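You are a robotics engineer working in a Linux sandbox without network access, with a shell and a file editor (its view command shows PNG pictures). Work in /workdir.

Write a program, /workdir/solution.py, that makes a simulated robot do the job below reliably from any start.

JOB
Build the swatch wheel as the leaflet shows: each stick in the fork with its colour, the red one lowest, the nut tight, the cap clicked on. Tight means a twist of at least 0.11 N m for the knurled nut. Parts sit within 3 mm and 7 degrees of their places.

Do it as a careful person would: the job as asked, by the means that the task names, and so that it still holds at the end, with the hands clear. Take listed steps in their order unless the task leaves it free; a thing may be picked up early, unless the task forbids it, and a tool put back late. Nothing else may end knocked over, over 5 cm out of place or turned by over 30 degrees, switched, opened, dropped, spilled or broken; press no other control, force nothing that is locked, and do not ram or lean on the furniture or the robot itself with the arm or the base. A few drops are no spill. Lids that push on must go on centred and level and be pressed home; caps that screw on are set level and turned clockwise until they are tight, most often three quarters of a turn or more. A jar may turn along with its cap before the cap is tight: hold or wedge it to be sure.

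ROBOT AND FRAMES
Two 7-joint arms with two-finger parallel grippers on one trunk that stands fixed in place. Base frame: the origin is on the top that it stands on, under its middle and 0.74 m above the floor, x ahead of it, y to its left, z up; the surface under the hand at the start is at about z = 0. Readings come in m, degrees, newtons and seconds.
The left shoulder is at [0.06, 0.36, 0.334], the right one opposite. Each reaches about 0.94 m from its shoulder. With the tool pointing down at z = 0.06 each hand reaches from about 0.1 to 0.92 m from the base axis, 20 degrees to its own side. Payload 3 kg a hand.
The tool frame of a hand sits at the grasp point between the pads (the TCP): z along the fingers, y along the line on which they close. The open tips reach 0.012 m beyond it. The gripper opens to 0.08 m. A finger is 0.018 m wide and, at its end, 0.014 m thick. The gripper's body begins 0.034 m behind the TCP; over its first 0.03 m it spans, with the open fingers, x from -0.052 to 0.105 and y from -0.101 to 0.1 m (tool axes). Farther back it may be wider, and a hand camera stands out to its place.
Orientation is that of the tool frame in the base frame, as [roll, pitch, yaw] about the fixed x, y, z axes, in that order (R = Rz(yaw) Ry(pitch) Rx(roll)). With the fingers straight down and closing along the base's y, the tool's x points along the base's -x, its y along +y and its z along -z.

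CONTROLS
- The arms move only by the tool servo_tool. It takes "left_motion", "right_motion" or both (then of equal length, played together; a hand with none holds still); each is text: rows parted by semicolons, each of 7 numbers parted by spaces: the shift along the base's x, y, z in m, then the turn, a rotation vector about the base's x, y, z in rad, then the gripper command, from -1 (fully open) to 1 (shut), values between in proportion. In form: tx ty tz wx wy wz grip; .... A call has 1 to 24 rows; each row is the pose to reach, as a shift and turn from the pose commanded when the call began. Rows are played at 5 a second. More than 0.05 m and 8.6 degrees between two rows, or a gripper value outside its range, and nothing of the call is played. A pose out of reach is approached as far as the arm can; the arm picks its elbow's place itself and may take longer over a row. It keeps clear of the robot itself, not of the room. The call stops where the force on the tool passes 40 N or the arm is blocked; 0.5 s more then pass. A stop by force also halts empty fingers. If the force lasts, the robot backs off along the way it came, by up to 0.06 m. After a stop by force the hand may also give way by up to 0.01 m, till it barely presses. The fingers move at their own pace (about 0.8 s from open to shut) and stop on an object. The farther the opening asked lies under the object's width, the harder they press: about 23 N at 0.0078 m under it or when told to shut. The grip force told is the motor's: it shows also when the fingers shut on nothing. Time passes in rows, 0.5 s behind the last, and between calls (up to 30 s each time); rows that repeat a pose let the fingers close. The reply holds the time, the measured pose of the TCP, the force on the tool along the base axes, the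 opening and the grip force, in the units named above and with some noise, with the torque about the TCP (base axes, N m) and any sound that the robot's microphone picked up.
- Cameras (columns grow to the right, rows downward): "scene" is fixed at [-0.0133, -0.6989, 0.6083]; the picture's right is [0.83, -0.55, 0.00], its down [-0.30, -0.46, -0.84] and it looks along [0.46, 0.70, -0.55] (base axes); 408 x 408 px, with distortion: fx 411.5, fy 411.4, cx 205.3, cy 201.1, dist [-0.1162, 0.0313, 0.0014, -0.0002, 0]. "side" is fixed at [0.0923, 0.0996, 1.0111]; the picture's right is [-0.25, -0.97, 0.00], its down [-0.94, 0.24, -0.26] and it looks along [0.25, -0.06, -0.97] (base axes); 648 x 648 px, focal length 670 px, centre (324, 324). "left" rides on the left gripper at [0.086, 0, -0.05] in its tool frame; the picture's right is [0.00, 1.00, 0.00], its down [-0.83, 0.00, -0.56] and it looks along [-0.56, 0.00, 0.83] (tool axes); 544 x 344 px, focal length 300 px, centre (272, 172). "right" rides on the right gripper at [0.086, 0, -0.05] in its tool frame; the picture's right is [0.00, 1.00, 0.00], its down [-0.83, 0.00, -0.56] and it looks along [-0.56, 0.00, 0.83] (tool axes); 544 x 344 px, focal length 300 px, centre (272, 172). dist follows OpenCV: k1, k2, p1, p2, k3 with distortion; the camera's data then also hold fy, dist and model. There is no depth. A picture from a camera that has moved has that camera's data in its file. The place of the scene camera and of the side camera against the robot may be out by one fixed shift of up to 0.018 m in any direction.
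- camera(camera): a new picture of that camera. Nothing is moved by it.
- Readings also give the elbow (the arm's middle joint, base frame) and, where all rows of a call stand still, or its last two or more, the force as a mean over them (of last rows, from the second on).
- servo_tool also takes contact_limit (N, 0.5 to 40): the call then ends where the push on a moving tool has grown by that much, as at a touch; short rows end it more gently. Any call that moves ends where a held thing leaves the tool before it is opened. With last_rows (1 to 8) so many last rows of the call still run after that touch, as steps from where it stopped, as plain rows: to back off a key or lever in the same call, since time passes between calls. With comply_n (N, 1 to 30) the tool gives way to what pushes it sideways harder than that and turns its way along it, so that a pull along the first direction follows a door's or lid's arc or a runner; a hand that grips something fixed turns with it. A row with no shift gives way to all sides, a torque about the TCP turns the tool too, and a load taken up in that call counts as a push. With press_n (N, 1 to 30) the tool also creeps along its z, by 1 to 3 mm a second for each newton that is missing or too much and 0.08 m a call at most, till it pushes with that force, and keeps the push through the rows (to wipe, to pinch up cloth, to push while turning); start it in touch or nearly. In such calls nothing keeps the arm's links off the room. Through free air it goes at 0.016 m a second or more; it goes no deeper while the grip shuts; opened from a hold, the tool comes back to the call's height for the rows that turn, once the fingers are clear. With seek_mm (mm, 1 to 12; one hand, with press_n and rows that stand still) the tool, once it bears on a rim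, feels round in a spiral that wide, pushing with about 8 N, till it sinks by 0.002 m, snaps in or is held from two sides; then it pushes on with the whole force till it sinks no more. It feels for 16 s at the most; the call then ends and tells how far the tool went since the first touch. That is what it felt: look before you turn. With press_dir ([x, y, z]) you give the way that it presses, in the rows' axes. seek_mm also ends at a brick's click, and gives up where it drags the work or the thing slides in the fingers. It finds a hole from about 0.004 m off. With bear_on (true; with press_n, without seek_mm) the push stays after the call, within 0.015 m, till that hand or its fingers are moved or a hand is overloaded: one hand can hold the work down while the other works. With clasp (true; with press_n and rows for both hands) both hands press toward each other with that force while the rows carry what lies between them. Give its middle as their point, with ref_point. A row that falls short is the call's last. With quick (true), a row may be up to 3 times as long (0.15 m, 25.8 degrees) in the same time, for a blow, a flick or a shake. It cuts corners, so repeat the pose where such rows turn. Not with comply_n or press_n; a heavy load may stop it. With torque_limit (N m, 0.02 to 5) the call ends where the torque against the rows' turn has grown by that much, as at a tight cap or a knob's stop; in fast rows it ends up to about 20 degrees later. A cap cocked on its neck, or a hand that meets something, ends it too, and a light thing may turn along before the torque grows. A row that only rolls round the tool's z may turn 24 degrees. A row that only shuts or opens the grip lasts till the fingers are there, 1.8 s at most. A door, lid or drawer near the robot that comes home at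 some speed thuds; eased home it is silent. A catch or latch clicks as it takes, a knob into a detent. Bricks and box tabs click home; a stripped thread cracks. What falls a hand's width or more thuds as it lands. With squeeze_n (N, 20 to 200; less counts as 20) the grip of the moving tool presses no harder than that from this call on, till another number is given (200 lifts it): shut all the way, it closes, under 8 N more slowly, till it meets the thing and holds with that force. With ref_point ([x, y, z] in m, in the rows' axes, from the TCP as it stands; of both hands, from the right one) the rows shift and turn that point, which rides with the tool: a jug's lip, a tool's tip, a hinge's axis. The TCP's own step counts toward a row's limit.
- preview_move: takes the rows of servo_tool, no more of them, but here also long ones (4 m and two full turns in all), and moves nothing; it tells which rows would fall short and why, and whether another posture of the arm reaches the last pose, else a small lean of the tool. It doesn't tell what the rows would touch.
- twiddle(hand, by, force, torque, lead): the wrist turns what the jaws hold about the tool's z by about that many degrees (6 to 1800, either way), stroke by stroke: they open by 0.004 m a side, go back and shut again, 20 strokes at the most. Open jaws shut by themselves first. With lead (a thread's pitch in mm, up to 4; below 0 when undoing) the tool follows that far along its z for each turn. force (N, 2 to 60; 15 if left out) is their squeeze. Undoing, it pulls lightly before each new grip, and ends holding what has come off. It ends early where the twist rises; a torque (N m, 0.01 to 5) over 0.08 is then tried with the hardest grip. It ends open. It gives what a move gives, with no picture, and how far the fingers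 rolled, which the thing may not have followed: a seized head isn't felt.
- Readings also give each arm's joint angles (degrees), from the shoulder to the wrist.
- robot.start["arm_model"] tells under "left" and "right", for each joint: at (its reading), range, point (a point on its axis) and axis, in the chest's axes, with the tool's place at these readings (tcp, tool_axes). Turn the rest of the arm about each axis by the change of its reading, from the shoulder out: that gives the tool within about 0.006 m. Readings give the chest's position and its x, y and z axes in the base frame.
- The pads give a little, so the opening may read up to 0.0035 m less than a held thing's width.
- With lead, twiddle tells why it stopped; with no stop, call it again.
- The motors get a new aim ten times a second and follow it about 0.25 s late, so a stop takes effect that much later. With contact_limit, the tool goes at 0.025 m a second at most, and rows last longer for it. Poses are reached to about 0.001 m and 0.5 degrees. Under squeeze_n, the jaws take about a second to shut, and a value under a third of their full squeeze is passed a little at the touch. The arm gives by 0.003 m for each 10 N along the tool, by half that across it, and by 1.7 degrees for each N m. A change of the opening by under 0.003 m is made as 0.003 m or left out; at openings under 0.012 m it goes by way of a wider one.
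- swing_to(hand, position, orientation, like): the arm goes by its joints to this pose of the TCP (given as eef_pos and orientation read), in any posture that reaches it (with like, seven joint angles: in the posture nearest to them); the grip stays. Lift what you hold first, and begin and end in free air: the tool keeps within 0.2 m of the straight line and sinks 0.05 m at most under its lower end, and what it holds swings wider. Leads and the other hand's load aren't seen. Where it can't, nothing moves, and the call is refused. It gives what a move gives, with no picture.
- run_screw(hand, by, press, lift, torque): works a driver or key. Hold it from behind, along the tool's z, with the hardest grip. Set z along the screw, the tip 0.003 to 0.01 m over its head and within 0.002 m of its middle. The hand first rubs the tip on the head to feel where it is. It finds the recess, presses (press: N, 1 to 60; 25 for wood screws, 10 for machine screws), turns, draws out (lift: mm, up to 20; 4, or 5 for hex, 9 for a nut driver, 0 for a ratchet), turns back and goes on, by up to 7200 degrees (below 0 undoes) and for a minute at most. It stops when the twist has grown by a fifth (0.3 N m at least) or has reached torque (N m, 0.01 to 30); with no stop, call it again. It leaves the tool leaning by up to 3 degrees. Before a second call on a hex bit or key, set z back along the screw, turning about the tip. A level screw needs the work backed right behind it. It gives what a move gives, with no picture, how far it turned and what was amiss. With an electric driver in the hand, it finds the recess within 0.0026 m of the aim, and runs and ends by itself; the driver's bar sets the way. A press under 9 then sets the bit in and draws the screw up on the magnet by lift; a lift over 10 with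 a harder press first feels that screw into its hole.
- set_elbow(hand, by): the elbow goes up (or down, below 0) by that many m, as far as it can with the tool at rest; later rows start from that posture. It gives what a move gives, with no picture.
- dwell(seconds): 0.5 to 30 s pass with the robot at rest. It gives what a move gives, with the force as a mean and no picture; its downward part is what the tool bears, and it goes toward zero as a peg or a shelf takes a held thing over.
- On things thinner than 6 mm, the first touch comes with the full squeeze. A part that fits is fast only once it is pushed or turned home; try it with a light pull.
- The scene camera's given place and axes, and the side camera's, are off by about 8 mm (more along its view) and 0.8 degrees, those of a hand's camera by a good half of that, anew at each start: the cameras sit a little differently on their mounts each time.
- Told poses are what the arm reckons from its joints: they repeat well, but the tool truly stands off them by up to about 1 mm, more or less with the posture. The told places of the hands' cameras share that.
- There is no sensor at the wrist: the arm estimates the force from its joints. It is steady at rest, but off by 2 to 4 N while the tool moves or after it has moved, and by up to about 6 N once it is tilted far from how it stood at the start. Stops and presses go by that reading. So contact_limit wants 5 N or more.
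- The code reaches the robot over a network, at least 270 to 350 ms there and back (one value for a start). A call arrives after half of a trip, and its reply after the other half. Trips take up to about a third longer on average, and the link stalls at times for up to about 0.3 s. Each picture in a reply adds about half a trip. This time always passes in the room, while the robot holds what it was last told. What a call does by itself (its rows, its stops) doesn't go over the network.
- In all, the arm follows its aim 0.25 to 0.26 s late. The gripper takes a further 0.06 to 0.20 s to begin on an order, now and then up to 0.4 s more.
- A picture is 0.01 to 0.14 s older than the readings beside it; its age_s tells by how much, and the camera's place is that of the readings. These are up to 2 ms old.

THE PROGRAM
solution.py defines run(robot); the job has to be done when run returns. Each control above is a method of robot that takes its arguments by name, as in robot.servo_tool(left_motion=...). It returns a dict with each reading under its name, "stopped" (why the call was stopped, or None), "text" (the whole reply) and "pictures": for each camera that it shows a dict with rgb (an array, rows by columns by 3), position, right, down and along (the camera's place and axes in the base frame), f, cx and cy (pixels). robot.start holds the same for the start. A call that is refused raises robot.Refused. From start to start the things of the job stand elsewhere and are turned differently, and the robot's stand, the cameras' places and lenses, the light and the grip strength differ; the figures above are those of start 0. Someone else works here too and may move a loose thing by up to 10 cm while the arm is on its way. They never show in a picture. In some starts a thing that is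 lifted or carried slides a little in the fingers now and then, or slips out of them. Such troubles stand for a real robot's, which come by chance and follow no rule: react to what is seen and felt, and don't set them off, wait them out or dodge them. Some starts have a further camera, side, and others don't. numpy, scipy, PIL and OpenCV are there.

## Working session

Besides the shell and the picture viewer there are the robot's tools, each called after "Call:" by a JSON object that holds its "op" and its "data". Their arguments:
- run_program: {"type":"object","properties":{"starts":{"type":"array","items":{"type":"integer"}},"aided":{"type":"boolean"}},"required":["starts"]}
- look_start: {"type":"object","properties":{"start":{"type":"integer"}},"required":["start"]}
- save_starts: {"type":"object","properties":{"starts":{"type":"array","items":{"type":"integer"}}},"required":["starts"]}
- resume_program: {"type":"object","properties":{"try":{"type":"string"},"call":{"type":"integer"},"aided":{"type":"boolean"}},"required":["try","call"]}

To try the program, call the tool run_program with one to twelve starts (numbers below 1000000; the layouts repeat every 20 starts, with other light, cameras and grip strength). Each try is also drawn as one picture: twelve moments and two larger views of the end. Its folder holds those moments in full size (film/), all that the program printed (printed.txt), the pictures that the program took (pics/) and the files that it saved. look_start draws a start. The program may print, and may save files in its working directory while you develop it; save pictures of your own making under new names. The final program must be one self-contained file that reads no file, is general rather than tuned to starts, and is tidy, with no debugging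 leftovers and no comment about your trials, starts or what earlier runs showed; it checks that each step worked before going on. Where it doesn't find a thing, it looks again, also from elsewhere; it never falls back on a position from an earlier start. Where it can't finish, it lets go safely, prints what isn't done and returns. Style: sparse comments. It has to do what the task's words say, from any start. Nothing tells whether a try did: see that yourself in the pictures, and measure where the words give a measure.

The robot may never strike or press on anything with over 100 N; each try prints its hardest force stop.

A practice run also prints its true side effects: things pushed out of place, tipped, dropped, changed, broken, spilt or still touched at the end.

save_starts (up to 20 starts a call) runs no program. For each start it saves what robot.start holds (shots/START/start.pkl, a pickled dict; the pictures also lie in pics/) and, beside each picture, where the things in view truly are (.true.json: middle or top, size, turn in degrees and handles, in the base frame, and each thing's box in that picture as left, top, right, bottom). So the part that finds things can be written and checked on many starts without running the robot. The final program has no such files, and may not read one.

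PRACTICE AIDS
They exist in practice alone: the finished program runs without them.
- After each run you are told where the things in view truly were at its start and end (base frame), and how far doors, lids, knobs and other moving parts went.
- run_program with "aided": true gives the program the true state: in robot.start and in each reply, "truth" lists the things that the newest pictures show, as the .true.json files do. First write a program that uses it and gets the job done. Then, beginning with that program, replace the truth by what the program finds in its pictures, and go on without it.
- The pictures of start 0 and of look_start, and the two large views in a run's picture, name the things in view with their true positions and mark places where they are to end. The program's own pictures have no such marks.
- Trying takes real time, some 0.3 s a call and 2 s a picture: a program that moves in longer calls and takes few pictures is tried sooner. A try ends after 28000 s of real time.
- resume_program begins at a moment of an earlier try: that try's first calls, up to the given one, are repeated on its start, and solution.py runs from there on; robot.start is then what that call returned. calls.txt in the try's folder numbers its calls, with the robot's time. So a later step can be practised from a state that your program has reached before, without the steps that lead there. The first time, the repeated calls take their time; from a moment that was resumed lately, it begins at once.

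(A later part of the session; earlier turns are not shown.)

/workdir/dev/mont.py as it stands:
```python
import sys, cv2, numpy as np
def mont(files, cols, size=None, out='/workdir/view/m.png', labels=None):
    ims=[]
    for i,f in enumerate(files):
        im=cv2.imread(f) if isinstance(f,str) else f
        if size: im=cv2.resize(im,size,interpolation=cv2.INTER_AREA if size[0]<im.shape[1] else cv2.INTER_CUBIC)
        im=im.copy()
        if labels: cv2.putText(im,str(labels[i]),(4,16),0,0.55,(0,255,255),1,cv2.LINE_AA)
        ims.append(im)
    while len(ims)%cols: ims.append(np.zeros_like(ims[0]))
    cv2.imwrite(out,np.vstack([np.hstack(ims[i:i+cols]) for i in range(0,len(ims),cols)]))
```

View /workdir/view/a.png

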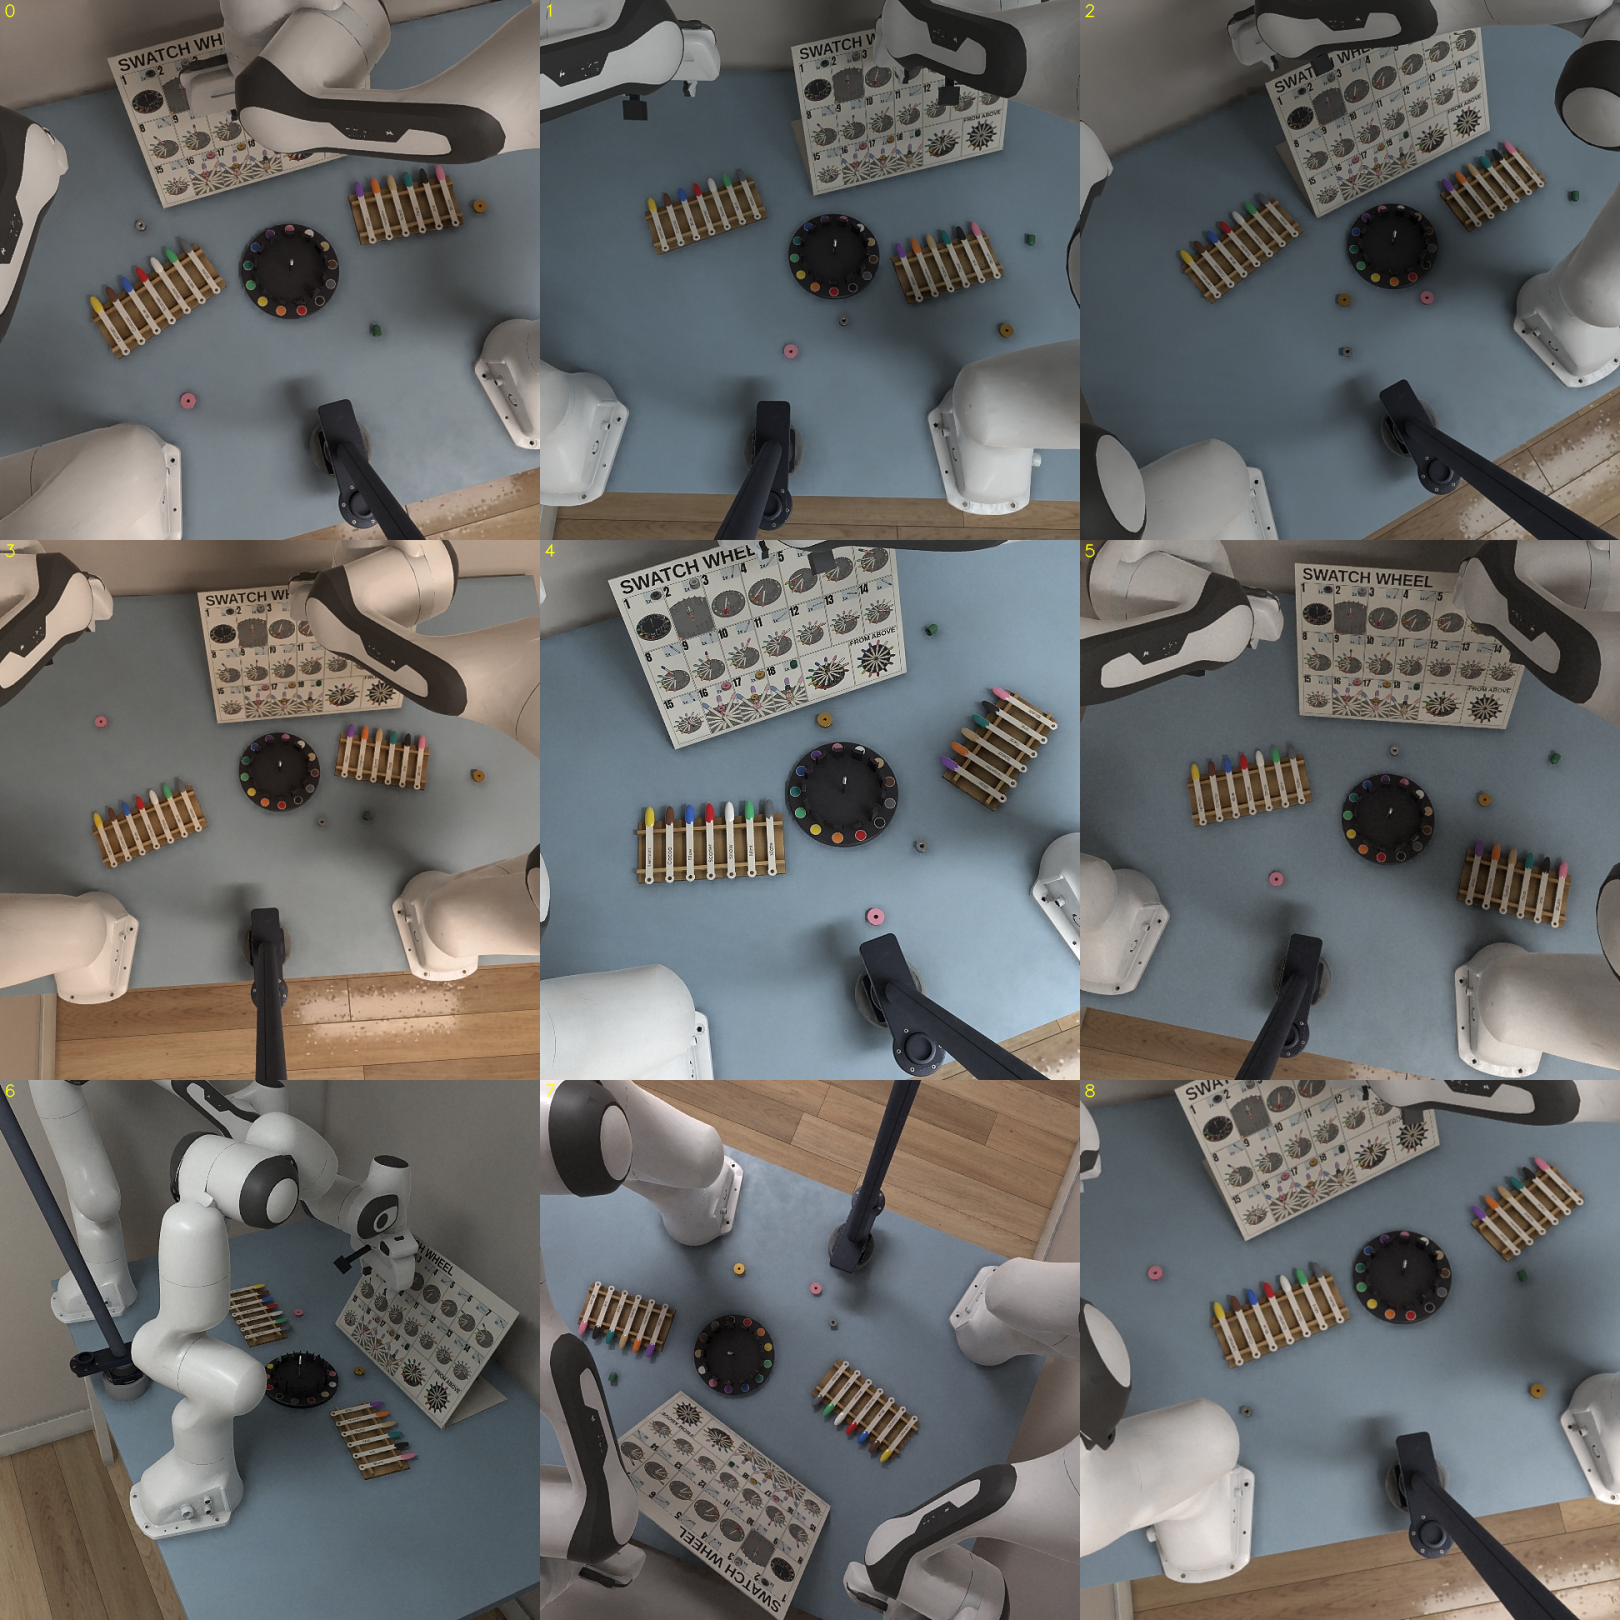

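View /workdir/view/b.png

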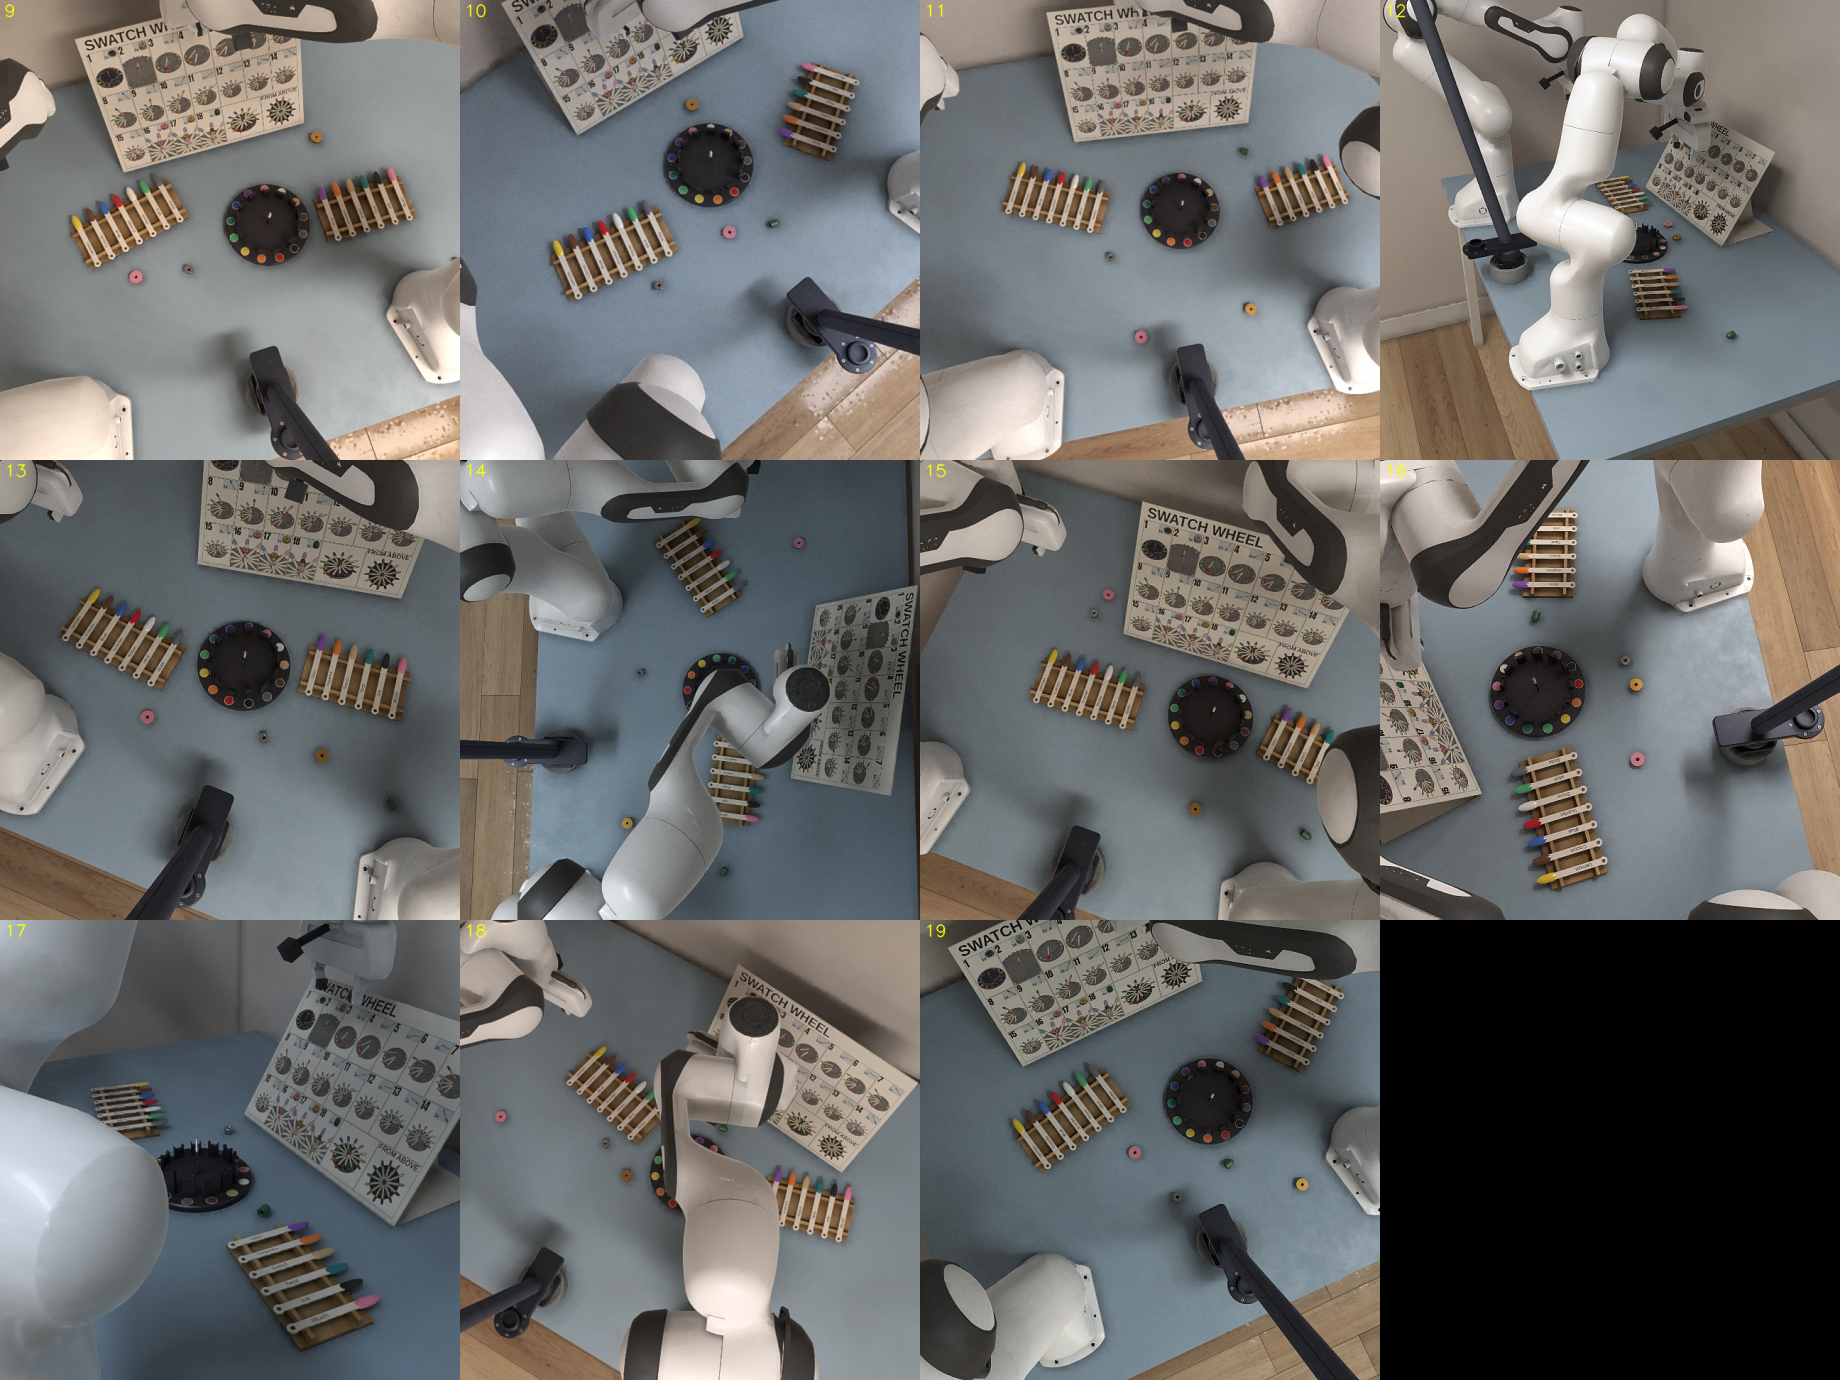

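```bash
cd /workdir; python3 - <<'E'
import json,glob,pickle
names=set()
for s in range(20):
    T={}
    for f in glob.glob(f'shots/{s}/pics/*.true.json'):
        for t in json.load(open(f))['things']:
            T[t['name']]=t
    names|=set(T)
    d=pickle.load(open(f'shots/{s}/start.pkl','rb'))
    print(s, 'L',d['left_eef_pos'],'R',d['right_eef_pos'], list(d['pictures']))
    for n,t in T.items():
        if 'stick' in n and not n.startswith(('yellow','grey','purple','pink')): continue
        print('    ',n,t.get('centre'),t.get('size') if s<2 else '',t.get('yaw'),t.get('tilt'), {k:v for k,v in t.items() if k not in('name','centre','size','yaw','tilt','box','foot_top_z')})
print(names)
E
```

```text
0 L [0.4413, 0.3662, 0.33] R [0.485, 0.0037, 0.3145] ['scene', 'right', 'left', 'side']
     hub collar [0.475, 0.249, 0.006] [0.019, 0.019, 0.012] -8.0 0 {}
     yellow display stick [0.301, 0.34, 0.018] [0.126, 0.015, 0.005] 20.0 0 {}
     purple display stick [0.392, -0.164, 0.018] [0.126, 0.015, 0.005] -2.0 0 {}
     pink display stick [0.385, -0.324, 0.018] [0.126, 0.015, 0.005] -2.0 0 {}
     grey display stick [0.368, 0.16, 0.018] [0.126, 0.015, 0.005] 20.0 0 {}
     hub washer [0.139, 0.234, 0.004] [0.027, 0.027, 0.008] 62.0 0 {}
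     knurled nut [0.35, -0.38, 0.006] [0.026, 0.026, 0.012] -147.0 0 {}
1 L [0.4999, 0.1768, 0.3365] R [0.5535, -0.2455, 0.3068] ['scene', 'right', 'left', 'side']
     hub collar [0.236, -0.119, 0.006] [0.019, 0.019, 0.012] 27.0 0 {}
     yellow display stick [0.427, 0.254, 0.018] [0.126, 0.015, 0.005] 22.0 0 {}
     purple display stick [0.333, -0.245, 0.018] [0.126, 0.015, 0.005] 18.0 0 {}
     pink display stick [0.383, -0.397, 0.018] [0.126, 0.015, 0.005] 18.0 0 {}
     grey display stick [0.499, 0.076, 0.018] [0.126, 0.015, 0.005] 22.0 0 {}
     hub washer [0.176, -0.021, 0.004] [0.027, 0.027, 0.008] -4.0 0 {}
     knurled nut [0.222, -0.423, 0.006] [0.026, 0.026, 0.012] -29.0 0 {}
2 L [0.5217, 0.3239, 0.3056] R [0.6074, -0.1138, 0.2913] ['scene', 'right', 'left', 'side']
     hub collar [0.174, 0.031, 0.006]  -66.0 0 {}
     yellow display stick [0.444, 0.211, 0.018]  12.0 0 {}
     purple display stick [0.331, -0.316, 0.018]  5.0 0 {}
     pink display stick [0.343, -0.475, 0.018]  5.0 0 {}
     grey display stick [0.486, 0.024, 0.018]  12.0 0 {}
     hub washer [0.194, -0.154, 0.004]  -155.0 0 {}
     knurled nut [0.266, -0.012, 0.006]  -91.0 0 {}
3 L [0.5517, 0.3103, 0.326] R [0.5253, -0.168, 0.3349] ['scene', 'right', 'left', 'side']
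     hub collar [0.25, -0.134, 0.006]  -179.0 0 {}
     yellow display stick [0.238, 0.332, 0.018]  20.0 0 {}
     purple display stick [0.406, -0.204, 0.018]  -13.0 0 {}
     pink display stick [0.369, -0.36, 0.018]  -13.0 0 {}
     grey display stick [0.304, 0.152, 0.018]  20.0 0 {}
     hub washer [0.511, 0.346, 0.004]  82.0 0 {}
     knurled nut [0.332, -0.489, 0.006]  78.0 0 {}
4 L [0.5912, 0.3569, 0.3042] R [0.5565, -0.0614, 0.3405] ['scene', 'right', 'left', 'side']
     hub collar [0.193, -0.135, 0.006]  107.0 0 {}
     yellow display stick [0.341, 0.271, 0.018]  -16.0 0 {}
     purple display stick [0.267, -0.256, 0.018]  33.0 0 {}
     pink display stick [0.354, -0.39, 0.018]  33.0 0 {}
     grey display stick [0.287, 0.086, 0.018]  -16.0 0 {}
     hub washer [0.114, -0.025, 0.004]  -163.0 0 {}
     knurled nut [0.452, -0.068, 0.006]  48.0 0 {}
5 L [0.4881, 0.2109, 0.2821] R [0.5767, -0.225, 0.304] ['scene', 'right', 'left', 'side']
     hub collar [0.46, -0.089, 0.006]  56.0 0 {}
     yellow display stick [0.295, 0.268, 0.018]  24.0 0 {}
     purple display stick [0.247, -0.277, 0.018]  -4.0 0 {}
     pink display stick [0.236, -0.436, 0.018]  -4.0 0 {}
     grey display stick [0.372, 0.093, 0.018]  24.0 0 {}
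     hub washer [0.165, 0.086, 0.004]  -136.0 0 {}
     knurled nut [0.392, -0.279, 0.006]  -94.0 0 {}
6 L [0.5031, 0.3047, 0.2436] R [0.5488, -0.1595, 0.2407] ['scene', 'right', 'left', 'side']
     hub collar [0.249, 0.167, 0.006]  -23.0 0 {}
     yellow display stick [0.384, 0.22, 0.018]  -3.0 0 {}
     purple display stick [0.438, -0.297, 0.018]  -7.0 0 {}
     pink display stick [0.418, -0.456, 0.018]  -7.0 0 {}
     grey display stick [0.373, 0.028, 0.018]  -3.0 0 {}
     hub washer [0.482, 0.081, 0.004]  11.0 0 {}
     knurled nut [0.51, -0.184, 0.006]  100.0 0 {}
7 L [0.5686, 0.2995, 0.2451] R [0.6446, -0.1925, 0.3301] ['scene', 'right', 'left', 'side']
     hub collar [0.169, 0.027, 0.006]  69.0 0 {}
     yellow display stick [0.353, 0.257, 0.018]  -16.0 0 {}
     purple display stick [0.336, -0.328, 0.018]  4.0 0 {}
     pink display stick [0.347, -0.488, 0.018]  4.0 0 {}
     grey display stick [0.299, 0.073, 0.018]  -16.0 0 {}
     hub washer [0.112, -0.038, 0.004]  21.0 0 {}
     knurled nut [0.137, -0.214, 0.006]  -65.0 0 {}
8 L [0.5006, 0.4806, 0.26] R [0.5391, -0.0496, 0.3191] ['scene', 'right', 'left', 'side']
     hub collar [0.171, 0.263, 0.006]  -121.0 0 {}
     yellow display stick [0.314, 0.276, 0.018]  14.0 0 {}
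     purple display stick [0.426, -0.236, 0.018]  29.0 0 {}
     pink display stick [0.504, -0.376, 0.018]  29.0 0 {}
     grey display stick [0.359, 0.09, 0.018]  14.0 0 {}
     hub washer [0.455, 0.395, 0.004]  -67.0 0 {}
     knurled nut [0.12, -0.241, 0.006]  142.0 0 {}
9 L [0.5435, 0.3184, 0.248] R [0.5883, -0.0886, 0.3231] ['scene', 'right', 'left', 'side']
     hub collar [0.274, 0.086, 0.006]  69.0 0 {}
     yellow display stick [0.394, 0.274, 0.018]  13.0 0 {}
     purple display stick [0.301, -0.232, 0.018]  -1.0 0 {}
     pink display stick [0.298, -0.392, 0.018]  -1.0 0 {}
     grey display stick [0.437, 0.087, 0.018]  13.0 0 {}
     hub washer [0.292, 0.195, 0.004]  -16.0 0 {}
     knurled nut [0.48, -0.27, 0.006]  149.0 0 {}
10 L [0.4841, 0.4879, 0.3164] R [0.5721, -0.0693, 0.2712] ['scene', 'right', 'left', 'side']
     hub collar [0.241, 0.186, 0.006]  142.0 0 {}
     yellow display stick [0.377, 0.305, 0.018]  -14.0 0 {}
     purple display stick [0.28, -0.237, 0.018]  30.0 0 {}
     pink display stick [0.36, -0.375, 0.018]  30.0 0 {}
     grey display stick [0.332, 0.119, 0.018]  -14.0 0 {}
     hub washer [0.235, 0.011, 0.004]  159.0 0 {}
     knurled nut [0.494, -0.105, 0.006]  2.0 0 {}
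11 L [0.5383, 0.3946, 0.334] R [0.6955, -0.0732, 0.2773] ['scene', 'right', 'left', 'side']
     hub collar [0.292, 0.125, 0.006]  82.0 0 {}
     yellow display stick [0.49, 0.313, 0.018]  -24.0 0 {}
     purple display stick [0.352, -0.257, 0.018]  8.0 0 {}
     pink display stick [0.374, -0.415, 0.018]  8.0 0 {}
     grey display stick [0.412, 0.138, 0.018]  -24.0 0 {}
     hub washer [0.108, 0.091, 0.004]  2.0 0 {}
     knurled nut [0.121, -0.155, 0.006]  16.0 0 {}
12 L [0.3486, 0.4467, 0.2915] R [0.5397, 0.059, 0.2474] ['scene', 'right', 'left', 'side']
     hub collar [0.211, 0.271, 0.006]  -145.0 0 {}
     yellow display stick [0.461, 0.392, 0.018]  -2.0 0 {}
     purple display stick [0.347, -0.15, 0.018]  -17.0 0 {}
     pink display stick [0.3, -0.303, 0.018]  -17.0 0 {}
     grey display stick [0.454, 0.2, 0.018]  -2.0 0 {}
     hub washer [0.508, 0.067, 0.004]  -42.0 0 {}
     knurled nut [0.495, -0.012, 0.006]  36.0 0 {}
13 L [0.3499, 0.4252, 0.2765] R [0.542, 0.039, 0.3051] ['scene', 'right', 'left', 'side']
     hub collar [0.2, -0.036, 0.006]  -109.0 0 {}
     yellow display stick [0.297, 0.384, 0.018]  -7.0 0 {}
     purple display stick [0.368, -0.079, 0.018]  5.0 0 {}
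     pink display stick [0.382, -0.238, 0.018]  5.0 0 {}
     grey display stick [0.274, 0.193, 0.018]  -7.0 0 {}
     hub washer [0.157, 0.181, 0.004]  23.0 0 {}
     knurled nut [0.208, -0.147, 0.006]  174.0 0 {}
14 L [0.3695, 0.5367, 0.3132] R [0.4755, 0.0956, 0.2596] ['scene', 'right', 'left', 'side']
     hub collar [0.177, 0.19, 0.006]  117.0 0 {}
     yellow display stick [0.265, 0.534, 0.018]  35.0 0 {}
     purple display stick [0.417, 0.017, 0.018]  -7.0 0 {}
     pink display stick [0.398, -0.141, 0.018]  -7.0 0 {}
     grey display stick [0.374, 0.376, 0.018]  35.0 0 {}
     hub washer [0.56, 0.516, 0.004]  162.0 0 {}
     knurled nut [0.156, -0.162, 0.006]  -172.0 0 {}
15 L [0.4744, 0.2677, 0.2909] R [0.6414, -0.1802, 0.2954] ['scene', 'right', 'left', 'side']
     hub collar [0.512, 0.17, 0.006]  -112.0 0 {}
     yellow display stick [0.336, 0.211, 0.018]  2.0 0 {}
     purple display stick [0.378, -0.293, 0.018]  -10.0 0 {}
     pink display stick [0.35, -0.45, 0.018]  -10.0 0 {}
     grey display stick [0.344, 0.02, 0.018]  2.0 0 {}
     hub washer [0.567, 0.156, 0.004]  84.0 0 {}
     knurled nut [0.177, -0.177, 0.006]  136.0 0 {}
16 L [0.6551, 0.2325, 0.2842] R [0.5089, -0.1922, 0.3076] ['scene', 'right', 'left', 'side']
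     hub collar [0.197, -0.184, 0.006]  -78.0 0 {}
     yellow display stick [0.348, 0.185, 0.018]  8.0 0 {}
     purple display stick [0.332, -0.365, 0.018]  -9.0 0 {}
     pink display stick [0.307, -0.523, 0.018]  -9.0 0 {}
     grey display stick [0.375, -0.005, 0.018]  8.0 0 {}
     hub washer [0.205, 0.009, 0.004]  102.0 0 {}
     knurled nut [0.184, -0.132, 0.006]  153.0 0 {}
17 L [0.3835, 0.5517, 0.2772] R [0.6242, 0.0647, 0.2852] ['scene', 'right', 'left', 'side']
     hub collar [0.488, 0.177, 0.006]  62.0 0 {}
     yellow display stick [0.352, 0.438, 0.018]  -8.0 0 {}
     purple display stick [0.397, -0.142, 0.018]  -1.0 0 {}
     pink display stick [0.394, -0.302, 0.018]  -1.0 0 {}
     grey display stick [0.326, 0.248, 0.018]  -8.0 0 {}
     hub washer [0.231, 0.345, 0.004]  154.0 0 {}
     knurled nut [0.084, -0.189, 0.006]  47.0 0 {}
18 L [0.4702, 0.2223, 0.3259] R [0.5009, -0.1669, 0.3151] ['scene', 'right', 'left', 'side']
     hub collar [0.334, 0.051, 0.006]  36.0 0 {}
     yellow display stick [0.469, 0.185, 0.018]  -12.0 0 {}
     purple display stick [0.419, -0.335, 0.018]  15.0 0 {}
     pink display stick [0.46, -0.49, 0.018]  15.0 0 {}
     grey display stick [0.43, -0.003, 0.018]  -12.0 0 {}
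     hub washer [0.269, 0.292, 0.004]  16.0 0 {}
     knurled nut [0.295, -0.029, 0.006]  -11.0 0 {}
19 L [0.5176, 0.447, 0.2428] R [0.5294, -0.1231, 0.3093] ['scene', 'right', 'left', 'side']
     hub collar [0.118, 0.043, 0.006]  114.0 0 {}
     yellow display stick [0.34, 0.269, 0.018]  12.0 0 {}
     purple display stick [0.304, -0.282, 0.018]  37.0 0 {}
     pink display stick [0.4, -0.41, 0.018]  37.0 0 {}
     grey display stick [0.381, 0.082, 0.018]  12.0 0 {}
     hub washer [0.237, 0.084, 0.004]  -163.0 0 {}
     knurled nut [0.035, -0.198, 0.006]  -37.0 0 {}
{'purple display stick', 'orange display stick', 'pink display stick', 'grey display stick', 'hub washer', 'hub collar', 'beige display stick', 'black display stick', 'teal display stick', 'white display stick', 'brown display stick', 'yellow display stick', 'knurled nut', 'red display stick', 'blue display stick', 'green display stick'}
```

```bash
cd /workdir; cat > dev/lib0.py <<'E'
import numpy as np, cv2, pickle
from scipy.spatial.transform import Rotation as Rot

def tool_R(yaw, pitch=0.0):
    return (Rot.from_euler('z', yaw, degrees=True) * Rot.from_euler('y', pitch, degrees=True)).as_matrix() @ np.diag([-1., 1., -1.])

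class Arm:
    def __init__(s, robot, side):
        s.robot, s.side = robot, side
        s.grip = -1.0
        s.take(robot.start)
    def take(s, r):
        s.r = r
        s.p = np.array(r[s.side + '_eef_pos'], float)
        s.R = Rot.from_euler('xyz', r[s.side + '_orientation'], degrees=True).as_matrix()
        return r
    def move(s, p, R=None, grip=None, step=0.04, turn=8.0, hold=0, **kw):
        R = s.R if R is None else R
        if grip is not None: s.grip = grip
        while True:
            d = np.asarray(p, float) - s.p
            w = Rot.from_matrix(R @ s.R.T).as_rotvec()
            n = int(max(1, np.ceil(np.linalg.norm(d) / step), np.ceil(np.degrees(np.linalg.norm(w)) / turn)))
            m = min(n, 24 - hold)
            rows = [np.r_[d * k / n, w * k / n, s.grip] for k in range(1, m + 1)]
            rows += [rows[-1]] * hold
            r = s.take(s.robot.servo_tool(**{s.side + '_motion': '; '.join(' '.join('%.5f' % v for v in row) for row in rows)}, **kw))
            if m == n or r['stopped']:
                return r
    def look(s):
        r = s.robot.camera(camera=s.side)
        return r['pictures'][s.side]
E
cat dev/lib0.py > solution.py; cat >> solution.py <<'E'

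def run(robot):
    L, Rr = Arm(robot, 'left'), Arm(robot, 'right')
    print([ (t['name']) for t in robot.start.get('truth', [])] if isinstance(robot.start.get('truth'), list) else robot.start.get('truth'))
    r = Rr.move([0.40, -0.05, 0.30], tool_R(0))
    print(r['text']); print(r.keys(), r['pictures'].keys())
    # leaflet
    for y in (0.10, 0.0, -0.10):
        for x, z in ((0.50, 0.20), (0.55, 0.26)):
            r = Rr.move([x, y, z], tool_R(0))
            print(r['stopped'], Rr.p)
            if 'right' not in r['pictures']: Rr.look()
    r = Rr.move([0.40, -0.05, 0.30], tool_R(0))
    for p in ([0.33, -0.03, 0.14], [0.31, -0.03, 0.09], [0.27, -0.03, 0.09]):
        r = Rr.move(p, tool_R(0))
        print(r['stopped'], Rr.p)
        if 'right' not in r['pictures']: Rr.look()
    for p in ([0.36, -0.22, 0.12], [0.39, -0.22, 0.06], [0.35, -0.38, 0.06]):
        r = Rr.move(p, tool_R(0))
        print(r['stopped'], Rr.p)
        if 'right' not in r['pictures']: Rr.look()
    print(r['text'])
E
```

```text
(no output)
```

Call:
{"op": "run_program", "data": {"starts": [0], "aided": true}}

```text
start 0: the program ran to its end; ended at 28 s after 26 calls; force stops 0; side effects: none; picture: runs/003_start0/film.png
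truly, at the start (base frame, m): hub collar middle [0.475, 0.249, 0.006], turned -8.0 degrees; red display stick middle [0.335, 0.25, 0.018], turned 20.0 degrees; orange display stick middle [0.39, -0.196, 0.018], turned -2.0 degrees; yellow display stick middle [0.301, 0.34, 0.018], turned 20.0 degrees; green display stick middle [0.357, 0.19, 0.018], turned 20.0 degrees; teal display stick middle [0.387, -0.26, 0.018], turned -2.0 degrees; blue display stick middle [0.324, 0.28, 0.018], turned 20.0 degrees; purple display stick middle [0.392, -0.164, 0.018], turned -2.0 degrees; pink display stick middle [0.385, -0.324, 0.018], turned -2.0 degrees; white display stick middle [0.346, 0.22, 0.018], turned 20.0 degrees; beige display stick middle [0.389, -0.228, 0.018], turned -2.0 degrees; brown display stick middle [0.313, 0.31, 0.018], turned 20.0 degrees; grey display stick middle [0.368, 0.16, 0.018], turned 20.0 degrees; black display stick middle [0.386, -0.292, 0.018], turned -2.0 degrees; hub washer middle [0.139, 0.234, 0.004], turned 62.0 degrees; knurled nut middle [0.35, -0.38, 0.006], turned -147.0 degrees
truly, at the end (base frame, m): hub collar middle [0.475, 0.249, 0.006], turned -8.0 degrees; red display stick middle [0.335, 0.25, 0.018], turned 20.0 degrees; orange display stick middle [0.39, -0.196, 0.018], turned -2.0 degrees; yellow display stick middle [0.301, 0.34, 0.018], turned 20.0 degrees; green display stick middle [0.357, 0.19, 0.018], turned 20.0 degrees; teal display stick middle [0.387, -0.26, 0.018], turned -2.0 degrees; blue display stick middle [0.324, 0.28, 0.018], turned 20.0 degrees; purple display stick middle [0.392, -0.164, 0.018], turned -2.0 degrees; pink display stick middle [0.385, -0.324, 0.018], turned -2.0 degrees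; white display stick middle [0.346, 0.22, 0.018], turned 20.0 degrees; beige display stick middle [0.389, -0.228, 0.018], turned -2.0 degrees; brown display stick middle [0.313, 0.31, 0.018], turned 20.0 degrees; grey display stick middle [0.368, 0.16, 0.018], turned 20.0 degrees; black display stick middle [0.386, -0.292, 0.018], turned -2.0 degrees; hub washer middle [0.139, 0.234, 0.004], turned 62.0 degrees; knurled nut middle [0.35, -0.38, 0.006], turned -147.0 degrees
ay stick', 'black display stick', 'hub washer', 'knurled nut']
time: 1.5
left_eef_pos: [0.4413, 0.3661, 0.33]
left_orientation: [180.0, 0.1, 179.9]
left_contact_force: [0.6, 1.5, 0.6]
left_ft_torque: [-0.15, 0.08, -0.04]
left_gripper_width: 0.0799
left_gripper_force: 0.1
left_joint angles: [-1.7, -29.4, 0.7, 148.2, 0.4, 61.1, -1.3]
left_elbow: [-0.023, 0.3569, 0.6499]
right_eef_pos: [0.4005, -0.0506, 0.2997]
right_orientation: [-180.0, 0.1, 180.0]
right_contact_force: [0.0, -0.8, 0.8]
right_ft_torque: [0.28, 0.18, 0.08]
right_gripper_width: 0.0799
right_gripper_force: 0.0
right_joint angles: [36.3, -12.8, 5.8, 138.0, 1.6, 54.7, 41.1]
right_elbow: [0.063, -0.3469, 0.66]
right joints allow a turn about the tool's z of: [80.0, -260.0]
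chest position: [-0.0, -0.0001, 0.334]
chest axes: [[1.0, -0.0001, 0.0], [0.0001, 1.0, 0.0], [0.0, 0.0, 1.0]]
dict_keys(['stopped', 'text', 'time', 'left_eef_pos', 'left_orientation', 'left_contact_force', 'left_ft_torque', 'left_gripper_width', 'left_gripper_force', 'left_joint angles', 'left_elbow', 'right_eef_pos', 'right_orientation', 'right_contact_force', 'right_ft_torque', 'right_gripper_width', 'right_gripper_force', 'right_joint angles', 'right_elbow', "right joints allow a turn about the tool's z of", 'chest position', 'chest axes', 'truth', 'pictures']) dict_keys([])
None [0.4996 0.1007 0.2011]
None [0.5504 0.0995 0.2593]
None [4.992e-01 1.000e-04 2.004e-01]
None [5.511e-01 1.000e-04 2.595e-01]
None [ 0.4993 -0.0997  0.2002]
None [ 0.55   -0.1004  0.26  ]
None [ 0.3303 -0.03    0.1403]
None [ 0.31   -0.0302  0.0899]
None [ 0.2701 -0.0301  0.0903]
None [ 0.36   -0.2201  0.1202]
None [ 0.3905 -0.2201  0.0594]
None [ 0.3504 -0.3794  0.0609]
time: 27.3
left_eef_pos: [0.4413, 0.366, 0.3301]
left_orientation: [180.0, 0.1, 179.9]
left_contact_force: [-0.4, 1.6, 1.0]
left_ft_torque: [-0.15, -0.05, 0.0]
left_gripper_width: 0.0799
left_gripper_force: 0.2
left_joint angles: [-1.6, -29.4, 0.7, 148.2, 0.4, 61.1, -1.3]
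left_elbow: [-0.023, 0.3569, 0.6499]
right_eef_pos: [0.3504, -0.3794, 0.0609]
right_orientation: [-180.0, -0.2, -180.0]
right_contact_force: [0.8, -0.1, 0.5]
right_ft_torque: [0.07, 0.19, 0.08]
right_gripper_width: 0.0799
right_gripper_force: 0.1
right_joint angles: [11.7, 2.7, -12.7, 173.6, 9.0, 3.9, -10.0]
right_elbow: [0.1571, -0.358, 0.646]
right joints allow a turn about the tool's z of: [170.0, -200.0]
chest position: [-0.0, -0.0001, 0.334]
chest axes: [[1.0, -0.0001, 0.0], [0.0001, 1.0, 0.0], [0.0, 0.0, 1.0]]
```

```bash
cd /workdir; ls runs/003_start0 runs/003_start0/pics; cat runs/003_start0/calls.txt | cut -c1-150 | head -10; python3 -c "
import sys,glob; sys.path.insert(0,'dev')
from mont import *
f=sorted(glob.glob('runs/003_start0/pics/*right.png'))[1:]
ims=[cv2.rotate(cv2.imread(x),cv2.ROTATE_180) for x in f]
mont(ims[:6],2,(816,516),'view/a.png')
mont(ims[6:],2,(816,516),'view/b.png')
"
```

```text
runs/003_start0:
calls.txt
film
film.png
pics
printed.txt
solution.py

runs/003_start0/pics:
000_left.json
000_left.png
000_right.json
000_right.png
000_scene.json
000_scene.png
000_side.json
000_side.png
003_right.json
003_right.png
006_right.json
006_right.png
008_right.json
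008_right.png
010_right.json
010_right.png
013_right.json
013_right.png
015_right.json
015_right.png
019_right.json
019_right.png
021_right.json
021_right.png
023_right.json
023_right.png
026_right.json
026_right.png
028_right.json
028_right.png
030_right.json
030_right.png
1 1.5 s servo_tool
2 3.5 s servo_tool
3 3.8 s camera
4 5.1 s servo_tool
5 5.5 s camera
6 7.2 s servo_tool
7 7.5 s camera
8 9.1 s servo_tool
9 9.4 s camera
10 11.3 s servo_tool
```

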